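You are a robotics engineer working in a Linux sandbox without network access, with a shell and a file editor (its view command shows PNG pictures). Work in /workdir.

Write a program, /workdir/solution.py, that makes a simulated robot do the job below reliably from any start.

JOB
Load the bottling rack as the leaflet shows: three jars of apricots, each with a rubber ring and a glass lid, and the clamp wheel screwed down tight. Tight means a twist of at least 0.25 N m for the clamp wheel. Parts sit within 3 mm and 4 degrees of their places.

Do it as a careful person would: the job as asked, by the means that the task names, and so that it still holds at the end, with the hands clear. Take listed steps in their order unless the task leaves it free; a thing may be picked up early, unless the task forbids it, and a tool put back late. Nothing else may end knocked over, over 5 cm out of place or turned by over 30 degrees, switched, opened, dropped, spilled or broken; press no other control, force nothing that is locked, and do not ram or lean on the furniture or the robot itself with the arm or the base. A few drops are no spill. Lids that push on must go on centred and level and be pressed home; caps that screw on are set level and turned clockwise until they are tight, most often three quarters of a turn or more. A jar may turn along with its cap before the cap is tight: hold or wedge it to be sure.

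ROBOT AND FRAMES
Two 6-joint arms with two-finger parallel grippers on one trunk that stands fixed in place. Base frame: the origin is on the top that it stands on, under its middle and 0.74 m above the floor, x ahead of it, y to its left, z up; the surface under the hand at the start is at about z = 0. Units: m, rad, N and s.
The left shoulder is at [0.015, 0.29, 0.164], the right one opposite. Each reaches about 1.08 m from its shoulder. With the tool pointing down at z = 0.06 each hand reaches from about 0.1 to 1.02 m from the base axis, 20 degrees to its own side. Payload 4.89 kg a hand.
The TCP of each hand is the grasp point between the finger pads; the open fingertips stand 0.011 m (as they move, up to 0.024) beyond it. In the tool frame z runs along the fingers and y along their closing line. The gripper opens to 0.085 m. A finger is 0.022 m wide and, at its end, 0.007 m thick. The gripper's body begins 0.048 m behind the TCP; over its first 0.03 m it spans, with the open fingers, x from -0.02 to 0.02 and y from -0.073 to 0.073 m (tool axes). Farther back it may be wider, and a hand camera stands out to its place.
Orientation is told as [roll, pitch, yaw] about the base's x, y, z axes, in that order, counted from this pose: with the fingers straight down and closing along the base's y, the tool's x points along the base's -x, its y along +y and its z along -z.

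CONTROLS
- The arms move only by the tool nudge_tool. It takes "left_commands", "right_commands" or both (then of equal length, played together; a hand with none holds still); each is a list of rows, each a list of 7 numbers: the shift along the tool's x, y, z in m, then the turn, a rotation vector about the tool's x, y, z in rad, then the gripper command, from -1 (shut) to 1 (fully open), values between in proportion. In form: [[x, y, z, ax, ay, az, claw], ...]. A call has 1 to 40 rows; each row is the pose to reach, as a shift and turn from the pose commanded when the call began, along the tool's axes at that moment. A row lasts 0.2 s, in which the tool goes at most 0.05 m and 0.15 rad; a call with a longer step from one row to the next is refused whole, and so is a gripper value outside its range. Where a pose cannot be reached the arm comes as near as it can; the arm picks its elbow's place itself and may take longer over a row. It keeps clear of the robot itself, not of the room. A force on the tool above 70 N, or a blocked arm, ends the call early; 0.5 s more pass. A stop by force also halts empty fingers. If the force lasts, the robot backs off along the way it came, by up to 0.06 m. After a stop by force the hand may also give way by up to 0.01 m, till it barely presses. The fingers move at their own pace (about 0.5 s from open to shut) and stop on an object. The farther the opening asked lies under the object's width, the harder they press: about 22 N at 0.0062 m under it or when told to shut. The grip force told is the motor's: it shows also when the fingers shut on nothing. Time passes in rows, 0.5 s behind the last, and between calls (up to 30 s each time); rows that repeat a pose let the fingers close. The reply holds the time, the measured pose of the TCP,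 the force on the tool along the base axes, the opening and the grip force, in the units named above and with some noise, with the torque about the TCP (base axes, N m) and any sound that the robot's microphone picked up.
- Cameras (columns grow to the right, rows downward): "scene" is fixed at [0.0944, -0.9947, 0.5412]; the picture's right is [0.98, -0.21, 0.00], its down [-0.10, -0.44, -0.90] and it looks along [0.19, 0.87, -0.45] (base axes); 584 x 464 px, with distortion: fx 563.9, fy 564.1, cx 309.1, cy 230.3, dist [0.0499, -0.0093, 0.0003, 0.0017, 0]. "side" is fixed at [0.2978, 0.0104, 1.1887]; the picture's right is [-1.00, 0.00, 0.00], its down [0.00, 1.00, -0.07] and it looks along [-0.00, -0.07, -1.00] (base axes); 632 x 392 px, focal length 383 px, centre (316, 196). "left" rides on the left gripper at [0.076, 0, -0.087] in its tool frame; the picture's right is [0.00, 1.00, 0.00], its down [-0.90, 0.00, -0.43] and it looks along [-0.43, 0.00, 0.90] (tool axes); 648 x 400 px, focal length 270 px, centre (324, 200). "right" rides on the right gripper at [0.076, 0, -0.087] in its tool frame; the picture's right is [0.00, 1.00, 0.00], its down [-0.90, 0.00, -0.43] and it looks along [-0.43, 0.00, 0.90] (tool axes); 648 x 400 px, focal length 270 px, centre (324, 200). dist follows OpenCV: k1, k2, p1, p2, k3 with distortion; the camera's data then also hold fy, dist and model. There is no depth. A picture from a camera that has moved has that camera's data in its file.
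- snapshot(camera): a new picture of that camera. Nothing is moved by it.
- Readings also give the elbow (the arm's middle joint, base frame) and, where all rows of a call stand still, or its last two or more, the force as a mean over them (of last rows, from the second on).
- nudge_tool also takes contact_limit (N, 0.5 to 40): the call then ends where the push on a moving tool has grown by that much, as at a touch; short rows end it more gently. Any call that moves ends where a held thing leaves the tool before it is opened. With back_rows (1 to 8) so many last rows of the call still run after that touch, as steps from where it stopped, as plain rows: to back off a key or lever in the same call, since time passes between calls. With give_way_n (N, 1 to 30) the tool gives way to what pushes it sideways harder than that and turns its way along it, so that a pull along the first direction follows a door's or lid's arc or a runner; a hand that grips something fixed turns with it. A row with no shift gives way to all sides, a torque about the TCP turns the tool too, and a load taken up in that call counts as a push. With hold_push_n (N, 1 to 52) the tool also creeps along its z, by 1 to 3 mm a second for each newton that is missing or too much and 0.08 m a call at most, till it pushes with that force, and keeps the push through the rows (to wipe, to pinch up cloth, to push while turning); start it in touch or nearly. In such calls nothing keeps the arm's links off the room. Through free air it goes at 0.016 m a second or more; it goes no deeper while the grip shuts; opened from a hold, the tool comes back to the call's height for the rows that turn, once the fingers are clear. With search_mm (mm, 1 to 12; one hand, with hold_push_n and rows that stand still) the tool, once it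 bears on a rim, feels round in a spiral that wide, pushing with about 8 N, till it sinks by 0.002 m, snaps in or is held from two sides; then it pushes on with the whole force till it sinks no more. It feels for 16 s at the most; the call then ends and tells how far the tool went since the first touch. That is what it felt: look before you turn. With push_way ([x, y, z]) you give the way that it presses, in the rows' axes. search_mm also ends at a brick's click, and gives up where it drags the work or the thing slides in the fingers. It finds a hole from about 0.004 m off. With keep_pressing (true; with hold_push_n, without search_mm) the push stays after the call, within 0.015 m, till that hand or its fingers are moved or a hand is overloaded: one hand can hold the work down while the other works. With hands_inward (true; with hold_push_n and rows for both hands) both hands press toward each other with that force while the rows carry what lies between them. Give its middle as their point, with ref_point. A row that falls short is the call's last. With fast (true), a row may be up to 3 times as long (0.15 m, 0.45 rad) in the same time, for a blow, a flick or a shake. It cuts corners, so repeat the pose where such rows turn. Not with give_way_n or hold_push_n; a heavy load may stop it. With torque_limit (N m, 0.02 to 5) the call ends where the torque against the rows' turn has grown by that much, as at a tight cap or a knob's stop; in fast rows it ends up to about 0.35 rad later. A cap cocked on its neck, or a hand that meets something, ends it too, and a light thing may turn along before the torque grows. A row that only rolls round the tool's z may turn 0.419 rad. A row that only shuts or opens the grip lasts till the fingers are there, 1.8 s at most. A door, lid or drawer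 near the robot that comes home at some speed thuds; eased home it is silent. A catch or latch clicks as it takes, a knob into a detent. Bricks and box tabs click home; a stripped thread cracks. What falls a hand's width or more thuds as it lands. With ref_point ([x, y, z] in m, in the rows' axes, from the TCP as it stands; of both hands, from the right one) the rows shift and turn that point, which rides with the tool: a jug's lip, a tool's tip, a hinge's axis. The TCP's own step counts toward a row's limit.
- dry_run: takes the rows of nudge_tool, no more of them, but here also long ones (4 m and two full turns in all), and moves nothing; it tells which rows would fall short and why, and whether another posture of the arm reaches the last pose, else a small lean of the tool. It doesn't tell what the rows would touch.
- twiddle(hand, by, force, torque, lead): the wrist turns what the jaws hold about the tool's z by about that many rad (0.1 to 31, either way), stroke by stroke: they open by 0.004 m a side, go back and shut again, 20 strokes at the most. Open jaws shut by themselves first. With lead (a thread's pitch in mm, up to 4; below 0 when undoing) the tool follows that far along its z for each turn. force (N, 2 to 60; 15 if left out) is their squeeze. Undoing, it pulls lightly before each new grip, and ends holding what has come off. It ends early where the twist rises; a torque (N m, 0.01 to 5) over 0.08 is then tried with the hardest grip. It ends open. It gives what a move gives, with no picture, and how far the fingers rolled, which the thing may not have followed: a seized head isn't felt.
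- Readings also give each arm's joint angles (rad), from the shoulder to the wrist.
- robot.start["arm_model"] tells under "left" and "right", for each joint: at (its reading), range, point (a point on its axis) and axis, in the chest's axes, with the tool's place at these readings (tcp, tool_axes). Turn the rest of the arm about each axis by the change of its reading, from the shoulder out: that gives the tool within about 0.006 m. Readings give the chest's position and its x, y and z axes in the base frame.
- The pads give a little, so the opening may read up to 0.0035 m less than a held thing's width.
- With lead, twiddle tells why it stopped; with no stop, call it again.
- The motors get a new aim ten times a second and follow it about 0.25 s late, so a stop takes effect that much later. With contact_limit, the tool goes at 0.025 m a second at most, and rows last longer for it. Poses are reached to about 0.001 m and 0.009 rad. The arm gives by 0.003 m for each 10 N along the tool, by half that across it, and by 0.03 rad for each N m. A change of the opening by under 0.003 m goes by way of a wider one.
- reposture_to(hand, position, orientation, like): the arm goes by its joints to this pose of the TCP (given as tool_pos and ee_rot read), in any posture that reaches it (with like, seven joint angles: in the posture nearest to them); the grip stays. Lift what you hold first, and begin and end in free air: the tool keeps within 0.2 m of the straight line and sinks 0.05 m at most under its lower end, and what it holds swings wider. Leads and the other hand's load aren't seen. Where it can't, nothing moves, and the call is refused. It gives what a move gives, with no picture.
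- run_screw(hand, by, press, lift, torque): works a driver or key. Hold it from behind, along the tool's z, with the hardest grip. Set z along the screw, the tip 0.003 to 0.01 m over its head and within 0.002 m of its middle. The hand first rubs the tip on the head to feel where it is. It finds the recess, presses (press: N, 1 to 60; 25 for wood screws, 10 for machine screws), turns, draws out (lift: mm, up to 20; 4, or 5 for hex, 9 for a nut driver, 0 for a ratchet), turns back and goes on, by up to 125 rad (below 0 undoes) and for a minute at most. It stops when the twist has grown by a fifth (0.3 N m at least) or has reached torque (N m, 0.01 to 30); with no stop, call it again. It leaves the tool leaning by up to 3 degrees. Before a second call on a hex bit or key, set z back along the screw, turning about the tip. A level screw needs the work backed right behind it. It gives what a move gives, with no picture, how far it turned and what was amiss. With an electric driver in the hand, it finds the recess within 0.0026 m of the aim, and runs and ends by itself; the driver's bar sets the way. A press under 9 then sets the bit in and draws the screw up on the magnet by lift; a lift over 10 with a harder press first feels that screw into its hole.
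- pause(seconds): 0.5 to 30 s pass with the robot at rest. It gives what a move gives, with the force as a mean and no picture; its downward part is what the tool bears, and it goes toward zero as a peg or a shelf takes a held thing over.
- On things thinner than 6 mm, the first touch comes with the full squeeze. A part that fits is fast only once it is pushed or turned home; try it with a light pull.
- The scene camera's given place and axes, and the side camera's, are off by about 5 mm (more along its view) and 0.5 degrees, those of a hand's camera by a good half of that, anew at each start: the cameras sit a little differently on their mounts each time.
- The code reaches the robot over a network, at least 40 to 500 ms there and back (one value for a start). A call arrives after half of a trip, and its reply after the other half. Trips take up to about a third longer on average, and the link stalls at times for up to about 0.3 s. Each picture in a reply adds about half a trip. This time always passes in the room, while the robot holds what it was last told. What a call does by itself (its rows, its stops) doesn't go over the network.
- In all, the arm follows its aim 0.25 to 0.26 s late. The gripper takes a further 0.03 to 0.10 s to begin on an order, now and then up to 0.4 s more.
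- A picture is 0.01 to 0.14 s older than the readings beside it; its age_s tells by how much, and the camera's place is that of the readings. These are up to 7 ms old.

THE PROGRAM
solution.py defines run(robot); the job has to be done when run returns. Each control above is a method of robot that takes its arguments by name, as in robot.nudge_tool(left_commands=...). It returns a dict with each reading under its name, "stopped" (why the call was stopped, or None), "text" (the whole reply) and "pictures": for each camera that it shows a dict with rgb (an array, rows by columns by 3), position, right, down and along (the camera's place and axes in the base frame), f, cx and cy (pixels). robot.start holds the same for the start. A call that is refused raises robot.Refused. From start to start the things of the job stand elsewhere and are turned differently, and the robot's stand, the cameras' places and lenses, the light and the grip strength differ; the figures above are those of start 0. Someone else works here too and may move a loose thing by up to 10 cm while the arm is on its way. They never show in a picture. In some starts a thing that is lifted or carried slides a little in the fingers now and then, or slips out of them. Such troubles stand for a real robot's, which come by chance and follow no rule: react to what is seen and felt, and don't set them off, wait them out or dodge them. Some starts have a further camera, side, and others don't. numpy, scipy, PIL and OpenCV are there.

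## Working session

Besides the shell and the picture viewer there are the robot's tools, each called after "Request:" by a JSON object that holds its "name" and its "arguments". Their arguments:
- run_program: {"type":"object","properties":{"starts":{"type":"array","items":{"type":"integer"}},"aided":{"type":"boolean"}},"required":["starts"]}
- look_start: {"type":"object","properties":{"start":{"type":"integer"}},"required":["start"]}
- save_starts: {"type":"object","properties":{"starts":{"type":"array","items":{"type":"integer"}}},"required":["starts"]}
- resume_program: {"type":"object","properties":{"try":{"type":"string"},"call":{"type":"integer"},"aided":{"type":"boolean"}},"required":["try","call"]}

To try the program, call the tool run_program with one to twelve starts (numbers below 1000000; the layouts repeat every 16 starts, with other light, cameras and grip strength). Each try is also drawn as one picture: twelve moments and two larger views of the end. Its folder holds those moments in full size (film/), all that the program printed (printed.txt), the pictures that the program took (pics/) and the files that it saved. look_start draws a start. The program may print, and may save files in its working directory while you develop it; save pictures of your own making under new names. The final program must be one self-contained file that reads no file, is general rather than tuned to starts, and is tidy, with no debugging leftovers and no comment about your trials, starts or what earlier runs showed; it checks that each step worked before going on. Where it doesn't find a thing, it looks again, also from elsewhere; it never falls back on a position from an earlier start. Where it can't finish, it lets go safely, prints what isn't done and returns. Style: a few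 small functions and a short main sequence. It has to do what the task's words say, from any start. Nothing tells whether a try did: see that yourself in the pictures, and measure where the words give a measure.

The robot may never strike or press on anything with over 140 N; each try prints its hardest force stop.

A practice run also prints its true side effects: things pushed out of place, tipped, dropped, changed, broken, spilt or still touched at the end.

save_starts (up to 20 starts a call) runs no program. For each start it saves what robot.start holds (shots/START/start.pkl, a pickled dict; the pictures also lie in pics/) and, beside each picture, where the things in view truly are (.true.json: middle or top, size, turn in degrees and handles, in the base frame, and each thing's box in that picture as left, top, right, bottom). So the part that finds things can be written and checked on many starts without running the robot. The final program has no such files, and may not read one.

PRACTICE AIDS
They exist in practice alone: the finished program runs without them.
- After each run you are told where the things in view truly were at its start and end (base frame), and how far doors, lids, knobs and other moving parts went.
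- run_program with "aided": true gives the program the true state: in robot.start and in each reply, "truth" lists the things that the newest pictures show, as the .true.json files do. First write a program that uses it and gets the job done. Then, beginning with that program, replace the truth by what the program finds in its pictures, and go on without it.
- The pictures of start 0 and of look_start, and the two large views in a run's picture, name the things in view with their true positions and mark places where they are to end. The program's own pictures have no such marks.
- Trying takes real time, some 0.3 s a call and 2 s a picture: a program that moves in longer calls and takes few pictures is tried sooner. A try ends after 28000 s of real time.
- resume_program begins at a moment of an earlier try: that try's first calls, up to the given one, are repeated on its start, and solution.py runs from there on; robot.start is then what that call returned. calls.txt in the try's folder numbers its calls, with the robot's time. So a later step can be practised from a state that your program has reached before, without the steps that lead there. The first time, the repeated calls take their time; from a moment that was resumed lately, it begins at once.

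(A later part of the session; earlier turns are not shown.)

Request:
{"name": "run_program", "arguments": {"starts": [0,1,3,7,12,14], "aided": true}}

```text
start 0: the program ran to its end; ended at 340 s after 184 calls; force stops 0; side effects: none; picture: runs/011_start0/film.png
truly, at the start (base frame, m): iron jar stand middle [0.346, 0.005, 0.05], turned -101.0 degrees; jar of apricots middle [0.297, -0.167, 0.034], turned -14.0 degrees; rubber ring middle [0.294, -0.272, 0.019], turned -115.0 degrees; glass lid middle [0.425, -0.404, 0.007], turned 126.0 degrees; jar of apricots middle [0.368, 0.347, 0.034], turned -65.0 degrees; rubber ring middle [0.258, -0.349, 0.019], turned -115.0 degrees; glass lid middle [0.433, -0.223, 0.007], turned -95.0 degrees; jar of apricots middle [0.158, 0.081, 0.034], turned 5.0 degrees; rubber ring middle [0.221, -0.426, 0.019], turned -115.0 degrees; glass lid middle [0.452, -0.503, 0.007], turned 159.0 degrees; clamp wheel middle [0.185, 0.23, 0.018], turned -99.0 degrees; leaflet middle [0.633, -0.155, 0.133], turned -85.0 degrees
truly, at the end (base frame, m): iron jar stand middle [0.346, 0.005, 0.05], turned -101.0 degrees; jar of apricots middle [0.313, -0.033, 0.04], turned -70.0 degrees; rubber ring middle [0.311, -0.268, 0.016], turned -94.0 degrees; glass lid middle [0.425, -0.404, 0.007], turned 126.0 degrees; jar of apricots middle [0.397, -0.004, 0.04], turned -107.0 degrees; rubber ring middle [0.285, -0.356, 0.019], turned -97.0 degrees; glass lid middle [0.433, -0.223, 0.007], turned -95.0 degrees; jar of apricots middle [0.329, 0.053, 0.04], turned 143.0 degrees; rubber ring middle [0.278, -0.441, 0.019], turned -96.0 degrees; glass lid middle [0.452, -0.503, 0.007], turned 159.0 degrees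; clamp wheel middle [0.185, 0.23, 0.018], turned -99.0 degrees; ring rest middle [0.287, -0.356, 0.009], turned -95.0 degrees; leaflet middle [0.633, -0.155, 0.133], turned -85.0 degrees
Stopped: no ring could be fetched and seated. Not done: ring 1, ring 2, ring 3, lid 1, lid 2, lid 3, wheel 1, tightening the wheel.

start 1: the program ran to its end; ended at 379 s after 235 calls; force stops 0; side effects: none; picture: runs/011_start1/film.png
truly, at the start (base frame, m): iron jar stand middle [0.36, -0.026, 0.05], turned -88.0 degrees; jar of apricots middle [0.28, 0.123, 0.034], turned -118.0 degrees; rubber ring middle [0.177, -0.185, 0.019], turned -73.0 degrees; glass lid middle [0.437, -0.255, 0.007], turned 176.0 degrees; jar of apricots middle [0.165, 0.04, 0.034], turned 85.0 degrees; rubber ring middle [0.201, -0.266, 0.019], turned -73.0 degrees; glass lid middle [0.21, -0.069, 0.007], turned 163.0 degrees; jar of apricots middle [0.262, 0.333, 0.034], turned 74.0 degrees; rubber ring middle [0.225, -0.348, 0.019], turned -73.0 degrees; glass lid middle [0.333, -0.206, 0.007], turned 162.0 degrees; clamp wheel middle [0.397, 0.286, 0.018], turned -163.0 degrees; leaflet middle [0.641, 0.065, 0.133], turned -95.0 degrees
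truly, at the end (base frame, m): iron jar stand middle [0.36, -0.026, 0.05], turned -88.0 degrees; jar of apricots middle [0.333, 0.019, 0.04], turned -71.0 degrees; rubber ring middle [0.207, -0.259, 0.021], turned -111.0 degrees; glass lid middle [0.437, -0.255, 0.007], turned 176.0 degrees; jar of apricots middle [0.509, -0.058, 0.027], turned 77.0 degrees; rubber ring middle [0.185, -0.267, 0.016], turned -73.0 degrees; glass lid middle [0.21, -0.069, 0.007], turned 163.0 degrees; jar of apricots middle [0.337, -0.072, 0.04], turned -90.0 degrees; rubber ring middle [0.227, -0.347, 0.019], turned -73.0 degrees; glass lid middle [0.333, -0.206, 0.007], turned 162.0 degrees; clamp wheel middle [0.397, 0.286, 0.018], turned -163.0 degrees; ring rest middle [0.203, -0.266, 0.009], turned -73.0 degrees
Stopped: no ring could be fetched and seated. Not done: ring 1, ring 2, ring 3, lid 1, lid 2, lid 3, wheel 1, tightening the wheel.

start 3: the program ran to its end; ended at 368 s after 243 calls; force stops 0; side effects: none; picture: runs/011_start3/film.png
truly, at the start (base frame, m): iron jar stand middle [0.259, 0.197, 0.05], turned 11.0 degrees; jar of apricots middle [0.064, 0.558, 0.034], turned -1.0 degrees; rubber ring middle [0.263, 0.02, 0.019], turned -97.0 degrees; glass lid middle [0.366, -0.086, 0.007], turned 178.0 degrees; jar of apricots middle [0.229, 0.397, 0.034], turned 61.0 degrees; rubber ring middle [0.253, -0.065, 0.019], turned -97.0 degrees; glass lid middle [0.446, -0.244, 0.007], turned 37.0 degrees; jar of apricots middle [0.223, 0.641, 0.034], turned 12.0 degrees; rubber ring middle [0.243, -0.149, 0.019], turned -97.0 degrees; glass lid middle [0.424, -0.007, 0.007], turned -98.0 degrees; clamp wheel middle [0.391, 0.403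, 0.018], turned -180.0 degrees; leaflet middle [0.632, 0.145, 0.133], turned -94.0 degrees; ring rest middle [0.253, -0.065, 0.009], turned -97.0 degrees
truly, at the end (base frame, m): iron jar stand middle [0.258, 0.196, 0.05], turned 11.0 degrees; jar of apricots middle [0.064, 0.558, 0.034], turned -1.0 degrees; rubber ring middle [0.263, 0.02, 0.019], turned -97.0 degrees; glass lid middle [0.366, -0.086, 0.007], turned 178.0 degrees; jar of apricots middle [0.176, 0.352, 0.027], turned 130.0 degrees; rubber ring middle [0.253, -0.065, 0.019], turned -97.0 degrees; glass lid middle [0.446, -0.244, 0.007], turned 37.0 degrees; jar of apricots middle [0.307, 0.179, 0.04], turned -98.0 degrees; rubber ring middle [0.243, -0.149, 0.019], turned -97.0 degrees; glass lid middle [0.424, -0.007, 0.007], turned -98.0 degrees; clamp wheel middle [0.391, 0.403, 0.018], turned -180.0 degrees
Stopped: no jar could be fetched and seated. Not done: jar 2, jar 3, ring 1, ring 2, ring 3, lid 1, lid 2, lid 3, wheel 1, tightening the wheel.

start 7: the program ran to its end; ended at 331 s after 196 calls; force stops 0; side effects: none; picture: runs/011_start7/film.png
truly, at the start (base frame, m): iron jar stand middle [0.291, -0.034, 0.05], turned -87.0 degrees; jar of apricots middle [0.254, 0.155, 0.034], turned 64.0 degrees; rubber ring middle [0.261, -0.215, 0.019], turned -86.0 degrees; glass lid middle [0.457, -0.036, 0.007], turned 24.0 degrees; jar of apricots middle [0.386, 0.351, 0.034], turned -90.0 degrees; rubber ring middle [0.268, -0.3, 0.019], turned -86.0 degrees; glass lid middle [0.459, -0.225, 0.007], turned 175.0 degrees; jar of apricots middle [0.237, 0.237, 0.034], turned 92.0 degrees; rubber ring middle [0.274, -0.385, 0.019], turned -86.0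 degrees; glass lid middle [0.178, -0.427, 0.007], turned -84.0 degrees; clamp wheel middle [0.437, 0.174, 0.018], turned 171.0 degrees; leaflet middle [0.647, 0.051, 0.133], turned -94.0 degrees; ring rest middle [0.268, -0.3, 0.009], turned -86.0 degrees
truly, at the end (base frame, m): iron jar stand middle [0.291, -0.034, 0.05], turned -87.0 degrees; jar of apricots middle [0.342, -0.031, 0.04], turned 22.0 degrees; rubber ring middle [0.396, -0.003, 0.005], turned -68.0 degrees; glass lid middle [0.457, -0.036, 0.007], turned 24.0 degrees; jar of apricots middle [0.269, -0.081, 0.04], turned 107.0 degrees; rubber ring middle [0.264, -0.31, 0.015], turned -63.0 degrees; glass lid middle [0.459, -0.225, 0.007], turned 175.0 degrees; jar of apricots middle [0.263, 0.009, 0.04], turned 139.0 degrees; rubber ring middle [0.312, -0.386, 0.019], turned -68.0 degrees; glass lid middle [0.178, -0.427, 0.007], turned -84.0 degrees; clamp wheel middle [0.437, 0.174, 0.018], turned 171.0 degrees; ring rest middle [0.283, -0.304, 0.009], turned -73.0 degrees
Stopped: no ring could be fetched and seated. Not done: ring 1, ring 2, ring 3, lid 1, lid 2, lid 3, wheel 1, tightening the wheel.

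start 12: the program ran to its end; ended at 492 s after 285 calls; force stops 0; side effects: none; picture: runs/011_start12/film.png
truly, at the start (base frame, m): iron jar stand middle [0.261, -0.032, 0.05], turned 85.0 degrees; jar of apricots middle [0.448, -0.06, 0.034], turned 22.0 degrees; rubber ring middle [0.261, -0.197, 0.019], turned -94.0 degrees; glass lid middle [0.11, -0.176, 0.007], turned -145.0 degrees; jar of apricots middle [0.15, 0.179, 0.034], turned -132.0 degrees; rubber ring middle [0.255, -0.282, 0.019], turned -94.0 degrees; glass lid middle [0.415, -0.359, 0.007], turned -11.0 degrees; jar of apricots middle [0.151, 0.325, 0.034], turned -30.0 degrees; rubber ring middle [0.25, -0.367, 0.019], turned -94.0 degrees; glass lid middle [0.387, -0.442, 0.007], turned 4.0 degrees; clamp wheel middle [0.387, 0.212, 0.018], turned -107.0 degrees; leaflet middle [0.613, -0.107, 0.133], turned -94.0 degrees; ring rest middle [0.255, -0.282, 0.009], turned -94.0 degrees
truly, at the end (base frame, m): iron jar stand middle [0.26, -0.033, 0.05], turned 84.0 degrees; jar of apricots middle [0.38, -0.184, 0.027], turned -108.0 degrees; rubber ring middle [0.462, -0.198, 0.002], turned -50.0 degrees; glass lid middle [0.11, -0.176, 0.007], turned -145.0 degrees; jar of apricots middle [0.208, -0.027, 0.04], turned -47.0 degrees; rubber ring middle [0.239, -0.279, 0.016], turned -105.0 degrees; glass lid middle [0.415, -0.359, 0.007], turned -11.0 degrees; jar of apricots middle [0.281, -0.08, 0.04], turned 114.0 degrees; rubber ring middle [0.229, -0.364, 0.019], turned -110.0 degrees; glass lid middle [0.387, -0.442, 0.007], turned 4.0 degrees; clamp wheel middle [0.387, 0.212, 0.018], turned -107.0 degrees; leaflet middle [0.613, -0.107, 0.133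], turned -94.0 degrees; ring rest middle [0.256, -0.283, 0.009], turned -106.0 degrees
Stopped: no ring could be fetched and seated. Not done: ring 1, ring 2, ring 3, lid 1, lid 2, lid 3, wheel 1, tightening the wheel.

start 14: the program ran to its end; ended at 242 s after 130 calls; force stops 0; side effects: none; picture: runs/011_start14/film.png
truly, at the start (base frame, m): iron jar stand middle [0.264, -0.018, 0.05], turned 5.0 degrees; jar of apricots middle [0.208, 0.22, 0.034], turned 139.0 degrees; rubber ring middle [0.234, -0.216, 0.019], turned -113.0 degrees; glass lid middle [0.43, -0.118, 0.007], turned 42.0 degrees; jar of apricots middle [0.301, 0.336, 0.034], turned 129.0 degrees; rubber ring middle [0.201, -0.295, 0.019], turned -113.0 degrees; glass lid middle [0.434, 0.117, 0.007], turned 39.0 degrees; jar of apricots middle [0.095, 0.295, 0.034], turned 173.0 degrees; rubber ring middle [0.168, -0.373, 0.019], turned -113.0 degrees; glass lid middle [0.347, -0.428, 0.007], turned -32.0 degrees; clamp wheel middle [0.49, 0.253, 0.018], turned -174.0 degrees; leaflet middle [0.635, -0.109, 0.133], turned -88.0 degrees
truly, at the end (base frame, m): iron jar stand middle [0.264, -0.021, 0.05], turned 2.0 degrees; jar of apricots middle [0.309, -0.045, 0.04], turned 82.0 degrees; rubber ring middle [0.234, -0.216, 0.019], turned -113.0 degrees; glass lid middle [0.43, -0.118, 0.007], turned 42.0 degrees; jar of apricots middle [0.262, 0.03, 0.04], turned 162.0 degrees; rubber ring middle [0.201, -0.295, 0.019], turned -113.0 degrees; glass lid middle [0.434, 0.117, 0.007], turned 39.0 degrees; jar of apricots middle [0.22, -0.05, 0.04], turned 142.0 degrees; rubber ring middle [0.168, -0.373, 0.019], turned -113.0 degrees; glass lid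 middle [0.347, -0.428, 0.007], turned -32.0 degrees; clamp wheel middle [0.49, 0.253, 0.018], turned -174.0 degrees; ring rest middle [0.201, -0.295, 0.009], turned -113.0 degrees
Stopped: the jar doesn't sit right. Not done: jar 3, ring 1, ring 2, ring 3, lid 1, lid 2, lid 3, wheel 1, tightening the wheel.
```

```bash
cd /workdir && cut -c1-230 runs/011_start1/trace.txt | head -75
```

```text
   11   move travel right at -233.4 -694.1 358.5 off 1.4 -3.8 -1.5 F [0.0, -0.3, 0.6] Tz -0.01 w 0.0853  
   13   move travel left at 449.3 102.6 340.8 off -0.7 2.6 0.8 F [0.6, -0.2, -0.6] Tz 0.04 w 0.0852  
   16   move travel left at 261.5 78.0 338.7 off 1.5 -2.0 -1.3 F [0.0, -0.2, 0.9] Tz 0.01 w 0.0852  
   16 survey [('jar', [779, 105, 0]), ('wheel', [398, 290, 0]), ('jar', [165, 44, 0]), ('jar', [263, 337, 0]), ('jar', [281, 127, 0]), ('ring', [178, -178, 18]), ('ring', [226, -338, 18]), ('ring', [202, -258, 18]), ('lid', [210, 
   20   move travel left at 440.7 -95.5 243.1 off -2.5 -2.3 3.1 F [0.6, -0.1, 0.4] Tz 0.01 w 0.0852  
   25   move travel left at 353.5 -35.4 136.9 off 3.6 2.5 -3.1 F [-1.0, 0.6, 0.3] Tz -0.01 w 0.0852  
   30   move travel left at 329.8 5.7 149.7 off -2.1 1.3 -0.3 F [0.3, -0.5, 0.5] Tz 0.0 w 0.0852  
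   34 fit_mount 4 views q 0.76 stand 360.1 -26.1 mount -0.9 -2.1 -2.5
   48   move travel left at -236.2 690.5 364.3 off -1.4 0.4 4.3 F [0.2, -0.7, 0.4] Tz -0.01 w 0.0852  
   48   dry right [0.7  0.84 0.24 0.   0.44] right hand would fall short: row 14, 15 (row 14: joint 6 at its end (1 is at the shoulder); short by 0.127 m and 3.072 rad; anothe
   60   move travel right at 372.3 -41.6 142.4 off -1.0 -0.5 2.4 F [1.1, -0.4, -0.5] Tz -0.02 w 0.0853  
   65   move travel right at 326.1 -49.5 149.6 off -2.1 0.7 -0.4 F [0.3, 0.6, 0.3] Tz 0.0 w 0.0853  
   69   move travel right at 351.1 -9.0 139.1 off 1.9 0.3 -0.9 F [-0.7, 0.3, -0.3] Tz 0.0 w 0.0853  
   69 fit_mount 3 views q 0.72 stand 360.0 -26.1 mount 1.9 -0.2 -6.3
   69 == jar 0
   69 plan_pick right [0.47 1.31 0.05 0.02 0.  ] at 180.1 33.9 46.2
   75   [9] pick jar q 0.89 at 165.5 39.8 0.0 d -4.5 -0.6 0.0 tilt 0.0 | err 0.5 -0.2 0.0 ttilt 0
   81   [10] pick jar q 0.59 at 165.6 41.1 0.0 d 1.2 0.6 0.0 tilt 0.0 | err 0.6 1.1 0.0 ttilt 0
   84 pick held 0.7 0.0 47.8 w 0.0534
   87   [11] place jar q 0.66 at 452.7 -0.4 119.3 d 1.8 0.0 -0.4 tilt 0.3 | err 1.5 0.7 -0.7 ttilt 0
   87   [11] find_seat stand q 0.93 at 360.1 -25.1 0.0 d 0.1 1.0 0.0 tilt 0.0 | err 0.1 0.9 -0.0 ttilt 0
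   90   move lower right at 408.4 -25.6 82.7 off -2.7 -1.3 0.5 F [-0.4, -0.1, -2.6] Tz 0.02 w 0.0534  
   94   move lower right at 413.4 -24.2 53.8 off 2.3 0.1 7.6 F [0.2, 0.3, -0.6] Tz -0.03 w 0.0534 stopped in row 16 (right hand): the force on the tool changed by as much as was asked; the commanded pose now  
   94 lower True 2.3 0.1 -0.4
   99   [12] is_seated jar q 0.77 at 413.3 -23.9 6.0 d 1.3 -0.4 0.0 tilt 0.0 | err 0.3 0.1 -0.0 ttilt 0
   99 == jar 1
   99 plan_pick right [0.58 1.19 0.05 0.09 0.  ] at 280.1 122.0 46.2
  102   [13] pick jar q 0.95 at 279.8 123.2 0.0 d -2.9 -0.3 0.0 tilt 0.0 | err -0.2 0.2 0.0 ttilt 0
  108   [14] pick jar q 0.62 at 280.0 123.8 0.0 d 0.6 0.1 0.0 tilt 0.0 | err -0.0 0.8 0.0 ttilt 0
  111   move pick right at 277.9 122.8 77.3 off -1.9 -0.4 1.1 F [0.2, 0.1, -2.4] Tz 0.01 w 0.0541  
  111 pick held -0.1 -0.0 46.9 w 0.0541
  114   [15] place jar q 0.73 at 321.7 63.7 118.0 d 1.5 0.0 -1.0 tilt 0.4 | err -0.5 1.7 -1.0 ttilt 0
  114   [15] find_seat stand q 0.73 at 359.0 -26.5 0.0 d -1.1 -1.3 0.0 tilt 0.0 | err -1.0 -0.5 -0.0 ttilt 0
  121   move lower right at 333.6 17.8 64.0 off 1.3 1.5 18.1 F [0.3, 1.2, -1.0] Tz 0.01 w 0.0541 stopped in row 10 (right hand): the force on the tool changed by as much as was asked; the commanded pose now  
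  124   move lower right at 332.7 18.6 52.9 off -0.9 0.8 -11.1 F [-0.5, -0.5, -0.5] Tz 0.01 w 0.0541 stopped in row 2 (right hand): it sank and bears again, or is held from two sides; the commanded pose is now t ['the right tool w
  124 lower True 0.4 2.3 -1.0
  127   move let_go right at 332.1 18.9 128.9 off -0.6 0.3 1.9 F [0.2, 0.1, 1.3] Tz -0.01 w 0.07  
  128   [16] is_seated jar q 0.77 at 332.8 18.6 6.0 d 0.1 -1.4 0.0 tilt 0.0 | err -0.2 -0.4 -0.0 ttilt 0
  128 == jar 2
  128 plan_pick right [ 0.77  1.3   0.05 -0.08  0.  ] at 263.8 319.8 46.2
  132   move travel right at 265.8 320.2 127.0 off 2.0 0.4 0.0 F [0.1, -0.8, 0.1] Tz 0.01 w 0.085  
  132   [17] pick jar q 0.91 at 262.2 333.2 0.0 d -2.6 -0.6 0.0 tilt 0.0 | err 0.2 0.2 0.0 ttilt 0
  138   [18] pick jar q 0.58 at 262.1 334.3 0.0 d 0.9 0.6 0.0 tilt 0.0 | err 0.1 1.3 0.0 ttilt 0
  142   move pick right at 260.0 333.4 75.7 off -2.2 0.2 -0.5 F [-0.5, -0.1, -1.8] Tz 0.0 w 0.0535  
  142 pick held -0.2 -0.0 44.6 w 0.0535
  150   [19] place jar q 0.72 at 324.2 -117.0 121.6 d 0.5 0.0 1.8 tilt 0.4 | err 0.4 -0.9 1.6 ttilt 0
  150   [19] find_seat stand q 0.66 at 360.7 -26.6 0.0 d 1.7 -0.2 0.0 tilt 0.0 | err 0.7 -0.6 -0.0 ttilt 0
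  156   move lower right at 337.2 -71.9 62.0 off 0.7 -0.2 21.2 F [0.1, -0.1, -1.7] Tz -0.01 w 0.0535 stopped in row 9 (right hand): the force on the tool changed by as much as was asked; the commanded pose now l 
  159   move lower right at 337.0 -71.6 50.4 off -0.2 0.3 -11.6 F [-2.4, -1.1, 3.8] Tz -0.03 w 0.0535 stopped in row 2 (right hand): it sank and bears again, or is held from two sides; the commanded pose is now t ['the right tool 
  159 lower True 0.5 0.1 1.6
  163   [20] is_seated jar q 0.69 at 337.2 -71.6 6.0 d -1.2 0.3 0.0 tilt 0.0 | err 0.2 0.4 -0.0 ttilt 0
  163 == ring 0
  176   move travel right at -235.8 -688.6 354.8 off -1.0 1.7 -5.2 F [1.2, -0.3, 0.2] Tz 0.02 w 0.085  
  176   dry left [ 0.61 -1.37  0.04  0.11  0.  ] left hand would fall short: row 15, 16, 17, 18 (row 15: joint 6 at its end (1 is at the shoulder); short by 0.046 m and 3.176 rad;
  176   dry left [ 0.61 -1.37  0.04  0.37  0.  ] left hand would fall short: row 16 (row 16: joint 6 at its end (1 is at the shoulder); short by 0.069 m and 3.403 rad; another pos
  176   dry left [ 0.7  -1.36  0.04 -0.12  0.  ] left hand would fall short: row 15, 16, 17, 18 (row 15: joint 6 at its end (1 is at the shoulder); short by 0.046 m and 2.985 rad;
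  176   dry left [ 0.7  -1.36  0.04  0.14  0.  ] left hand would fall short: row 15, 16, 17, 18 (row 15: joint 6 at its end (1 is at the shoulder); short by 0.051 m and 3.194 rad;
  176   dry left [ 0.61 -1.37  0.04 -0.16  0.  ] left hand would fall short: row 14, 15, 16, 17, 18 (row 14: joint 6 at its end (1 is at the shoulder); short by 0.044 m and 2.95 r
  176   dry left [ 0.61 -1.37  0.04  0.63  0.  ] left hand would fall short: row 17 (row 17: joint 6 at its end (1 is at the shoulder); short by 0.131 m and 3.665 rad; another pos
  176   dry left [ 0.78 -1.35  0.04  0.1   0.  ] left hand would fall short: row 15, 16, 17, 18 (row 15: joint 6 at its end (1 is at the shoulder); short by 0.062 m and 3.159 rad;
  176   dry left [ 0.7  -1.36  0.04 -0.39  0.  ] left hand would fall short: row 14, 15, 16, 17, 18 (row 14: joint 6 at its end (1 is at the shoulder); short by 0.04 m and 2.793 r
  176   dry left [ 0.78 -1.35  0.04 -0.17  0.  ] left hand would fall short: row 14, 15, 16, 17, 18 (row 14: joint 6 at its end (1 is at the shoulder); short by 0.044 m and 2.95 r
  176   dry left [ 0.78 -1.35  0.04 -0.43  0.  ] left hand would fall short: row 14, 15, 16, 17, 18 (row 14: joint 6 at its end (1 is at the shoulder); short by 0.04 m and 2.74 ra
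  176   dry left [ 0.7  -1.36  0.04  0.4   0.  ] left hand would fall short: row 16 (row 16: joint 6 at its end (1 is at the shoulder); short by 0.088 m and 3.421 rad; another pos
  176   dry left [ 0.78 -1.35  0.04  0.36  0.  ] left hand would fall short: row 16, 17, 18 (row 16: joint 6 at its end (1 is at the shoulder); short by 0.095 m and 3.403 rad; ano
  176   dry left [ 0.7  -1.36  0.04 -0.65  0.  ] left hand would fall short: row 13, 14, 15, 16, 17, 18 (row 13: joint 6 at its end (1 is at the shoulder); short by 0.039 m and 2.
  176   dry left [ 0.78 -1.35  0.04 -0.69  0.  ] left hand would fall short: row 13, 14, 15, 16, 17, 18 (row 13: joint 6 at its end (1 is at the shoulder); short by 0.038 m and 2.
  176   dry left [ 0.61 -1.37  0.04 -2.51  0.  ] left hand would fall short: row 10, 11, 12, 13, 14, 15, 16, 17, 18 (row 10: joint 6 at its end (1 is at the shoulder); short by 0.
  176 plan_pick left [ 0.61 -1.37  0.04  0.89  0.  ] at 184.0 -178.0 37.7
  190   move travel left at 182.1 -173.9 127.9 off -1.9 4.1 0.9 F [-0.3, -0.4, 0.6] Tz 0.0 w 0.0852  
  190   [21] pick ring q 0.85 at 176.9 -184.5 17.5 d -0.9 -0.8 0.0 tilt 0.0 | err -0.1 0.5 0.0 ttilt 0
  196   move pick left at 177.1 -186.9 36.7 off 0.2 -2.4 -1.0 F [0.5, -0.1, 0.2] Tz 0.01 w 0.0704  
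  196   [22] pick ring q 0.53 at 176.6 -184.6 17.5 d -0.4 -0.2 0.0 tilt 0.0 | err -0.4 0.4 0.0 ttilt 0
  200 pick held 1.0 -0.0 20.7 w 0.0502
  203   [23] place ring q 0.38 at 466.0 -54.7 120.0 d 15.9 -1.8 -0.5 tilt 48.8 | err 12.1 -7.8 -10.0 ttilt 43
```

```bash
cd /workdir; wc -l src/*.py dev/wrap.py; cat src/a_head.py; cat src/c_motion.py
```

```text
   93 src/a_head.py
  258 src/b_vision.py
  119 src/c_motion.py
  360 src/d_job.py
   63 dev/wrap.py
  893 total
"""Load the bottling rack: three jars, three rubber rings, three glass lids, then the clamp wheel.

Parts are found with the hand cameras, which are first calibrated on the stand. One arm works at a time
while the other waits out of the way. Poses are 4 x 4 matrices in the base frame; a part's pose is that
of the middle of its underside.
"""
from itertools import product

import cv2
import numpy as np
from scipy.ndimage import map_coordinates
from scipy.optimize import least_squares
from scipy.spatial.transform import Rotation

# Sizes of the parts (m).
RADIUS = {"stand": 0.09, "jar": 0.027, "ring": 0.027, "lid": 0.027, "wheel": 0.059}
HEIGHT = {"stand": 0.006, "jar": 0.068, "ring": 0.003, "lid": 0.014, "wheel": 0.036}
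SOCKET_CIRCLE, SOCKET_BORE, SOCKET_RIM, SOCKET_TOP, RAIL_TOP = 0.052, 0.028, 0.031, 0.02, 0.0175
ROD_TOP, THREAD = 0.099, 0.00125


# ---------------------------------------------------------------- geometry

def wrap(angle):
    return (angle + np.pi) % (2 * np.pi) - np.pi


def unit(angle):
    return np.stack([np.cos(angle), np.sin(angle), 0.0 * angle], axis=-1)


def frame(position, turn=(0, 0, 0)):
    pose = np.eye(4)
    pose[:3, :3], pose[:3, 3] = Rotation.from_rotvec(turn).as_matrix(), position
    return pose


def turn_of(pose):
    return Rotation.from_matrix(pose[:3, :3]).as_rotvec()


def carry(pose, points):
    return points @ pose[:3, :3].T + pose[:3, 3]


def between(a, b, share):
    step = np.linalg.inv(a) @ b
    return a @ frame(share * step[:3, 3], share * turn_of(step))


def raised(pose, height):
    return frame([0, 0, height]) @ pose


def backed(pose, distance):
    return pose @ frame([0, 0, -distance])


def turned(pose, angle):
    return pose @ frame([0, 0, 0], [0, 0, angle])


def moved_to(pose, other):
    """The pose shifted level to where the other one is."""
    return frame((other - pose)[:3, 3] * [1, 1, 0]) @ pose


def apart(a, b):
    """Level distance between two poses."""
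    return np.linalg.norm(a[:2, 3] - b[:2, 3])


def tilt(pose):
    return np.arccos(np.clip(pose[2, 2], -1, 1))


def tool_pose(position, yaw, pitch=0.0, roll=0.0):
    return frame(position, Rotation.from_euler("xyz", [roll, pitch, yaw]).as_rotvec()) @ np.diag([-1, 1, -1, 1])


def yaw_pitch(tool):
    return Rotation.from_matrix(tool[:3, :3] * [-1, 1, -1]).as_euler("xyz")[:0:-1]


def fingertip(opening):
    """How far the fingertips stand beyond the TCP; they swing forward as they close."""
    return 0.0545 * np.sqrt(1 - ((opening - 0.0098) / 0.114) ** 2) - 0.03


def socket_of(stand, index):
    return turned(stand, index * 2 * np.pi / 3) @ frame([SOCKET_CIRCLE, 0, 0])




# ---------------------------------------------------------------- motion

OPEN, WRIST, WRIST_OFFSET = 0.085, 0.242, 0.133
NEAREST, FARTHEST, MOST_TWIST = 0.275, 0.88, 2.6
LOW, HIGH = 0.17, 0.36  # Heights of travel: over the parts, and over the leaflet and the other arm's base.


class Arm:
    def __init__(self, robot, name):
        self.robot, self.name, self.reply = robot, name, robot.start
        self.side = 1 if name == "left" else -1
        self.base = np.add(robot.start["chest position"], robot.start["arm_model"][name]["point"][0])
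        self.aim, self.opening, self.parked = self.pose, OPEN, False
        picture = robot.start["pictures"][name]
        camera = frame(picture["position"])
        camera[:3, :3] = np.transpose([picture["right"], picture["down"], picture["along"]])
        self.mount = np.linalg.inv(self.pose) @ camera

    def read(self, what):
        return self.reply[f"{self.name}_{what}"]

    @property
    def pose(self):
        roll, pitch, yaw = self.read("ee_rot")
        return tool_pose(self.read("tool_pos"), yaw, pitch, roll)

    def look(self):
        picture = self.robot.snapshot(camera=self.name)["pictures"][self.name]
        return View(picture, self.pose, self.mount, self.read("grip_width"))

    def polar(self, pose):
        """A pose as the arm has it: the wrist's distance and bearing from its base, height, twist and pitch."""
        x, y, _ = backed(pose, WRIST)[:3, 3] - self.base
        distance, bearing = np.hypot(x, y), np.arctan2(y, x)
        yaw, pitch = yaw_pitch(pose)
        return np.array([distance, bearing, pose[2, 3], wrap(yaw - self.heading(distance, bearing)), pitch])

    def heading(self, distance, bearing):
        return bearing + self.side * np.arcsin(min(1.0, WRIST_OFFSET / distance))

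    def from_polar(self, distance, bearing, height, twist, pitch):
        wrist = tool_pose(self.base + distance * unit(bearing), self.heading(distance, bearing) + twist, pitch)
        pose = backed(wrist, -WRIST)
        pose[2, 3] = height
        return pose

    def within_reach(self, pose):
        distance, *others = self.polar(pose)
        return self.from_polar(np.clip(distance, NEAREST + 0.01, FARTHEST), *others)

    def route(self, goal):
        """Up, across and down to the goal; straight, but round the arm's own base and without winding the wrist."""
        start, end = self.polar(self.pose), self.polar(goal)
        start[2] = end[2] = max(start[2], end[2], HIGH if self.parked else LOW)
        way = np.linspace(start, end, 2 + int(max(abs(end - start)[[1, 3]]) / 0.25))
        spread = min(abs(end[1] - start[1]) / 2, 1.2)
        chord = way[:, 0] * np.cos(spread) / np.cos(np.linspace(-spread, spread, len(way)))
        way[:, 0] = np.maximum(chord, min(start[0], end[0], 0.36))
        return [self.from_polar(*point) for point in way] + [goal]

    def commands(self, poses):
        steps = [np.linalg.inv(self.aim) @ pose for pose in poses]
        rows = [[*step[:3, 3].tolist(), *turn_of(step).tolist(), 2 * self.opening / OPEN - 1] for step in steps]
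        return {f"{self.name}_commands": rows}

    def reaches(self, poses):
        return "every row is in reach" in self.robot.dry_run(**self.commands(poses))

    def move(self, poses, step=0.04, **options):
        """Go through the poses; tells whether the arm got to the last one without being stopped."""
        rows = []
        for start, goal in zip([self.aim] + poses, poses):
            change = np.linalg.inv(start) @ goal
            count = 1 + int(max(np.linalg.norm(change[:3, 3]) / step, np.linalg.norm(turn_of(change)) / 0.14))
            rows += [between(start, goal, (k + 1) / count) for k in range(count)]
        rows += rows[-1:]
        for first in range(0, len(rows), 20):
            part = rows[first:first + 20]
            self.reply = self.robot.nudge_tool(**self.commands(part), **options)
            if self.reply["stopped"]:
                self.aim = self.pose
                return False
            # Rows count from the commanded pose, which the reading shows with some scatter.
            near = np.linalg.norm(self.pose[:3, 3] - part[-1][:3, 3]) < 0.002
            self.aim = between(part[-1], self.pose, 0.35 if near else 1)
        return True

    def grip(self, opening):
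        self.opening = opening
        self.move([self.aim, self.aim])
        return self.read("grip_width")

    def travel(self, goal):
        arrived, self.parked = self.move(self.route(goal)), False
        return arrived

    def park(self):
        if not self.parked:
            self.travel(self.from_polar(0.4, self.side * 2.4, HIGH, 0, 0))
            self.parked = True


def hand_points(opening):
    """Points on the fingers, the gripper's body, the wrist and the camera, in the tool frame."""
    half = opening / 2
    slabs = [(fingertip(opening), 0.011, half + 0.007), (0, 0.011, half + 0.012), (-0.02, 0.016, half + 0.028)]
    points = [[x, s * y, z] for z, width, outer in slabs for x in (-width, 0, width) for y in (half, outer) for s in (-1, 1)]
    points += [[x, y, z] for z in (-0.048, -0.063, -0.078) for x in (-0.02, 0.02) for y in np.linspace(-0.073, 0.073, 13)]
    points += [0.045 * unit(a) + [0, 0, z] for z in np.arange(-0.085, -0.3, -0.03) for a in np.arange(12) * np.pi / 6]
    points += [[x, y, z] for x in (0.055, 0.08, 0.105) for y in (-0.025, 0, 0.025) for z in (-0.072, -0.11)]
    return np.array(points)


def clearance(points, posts):
    """The least gap between points and upright posts, each given as x, y, radius and height."""
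    beside = np.linalg.norm(points[:, None, :2] - posts[:, :2], axis=2) - posts[:, 2]
    return np.maximum(beside, points[:, None, 2] - posts[:, 3]).min()
```

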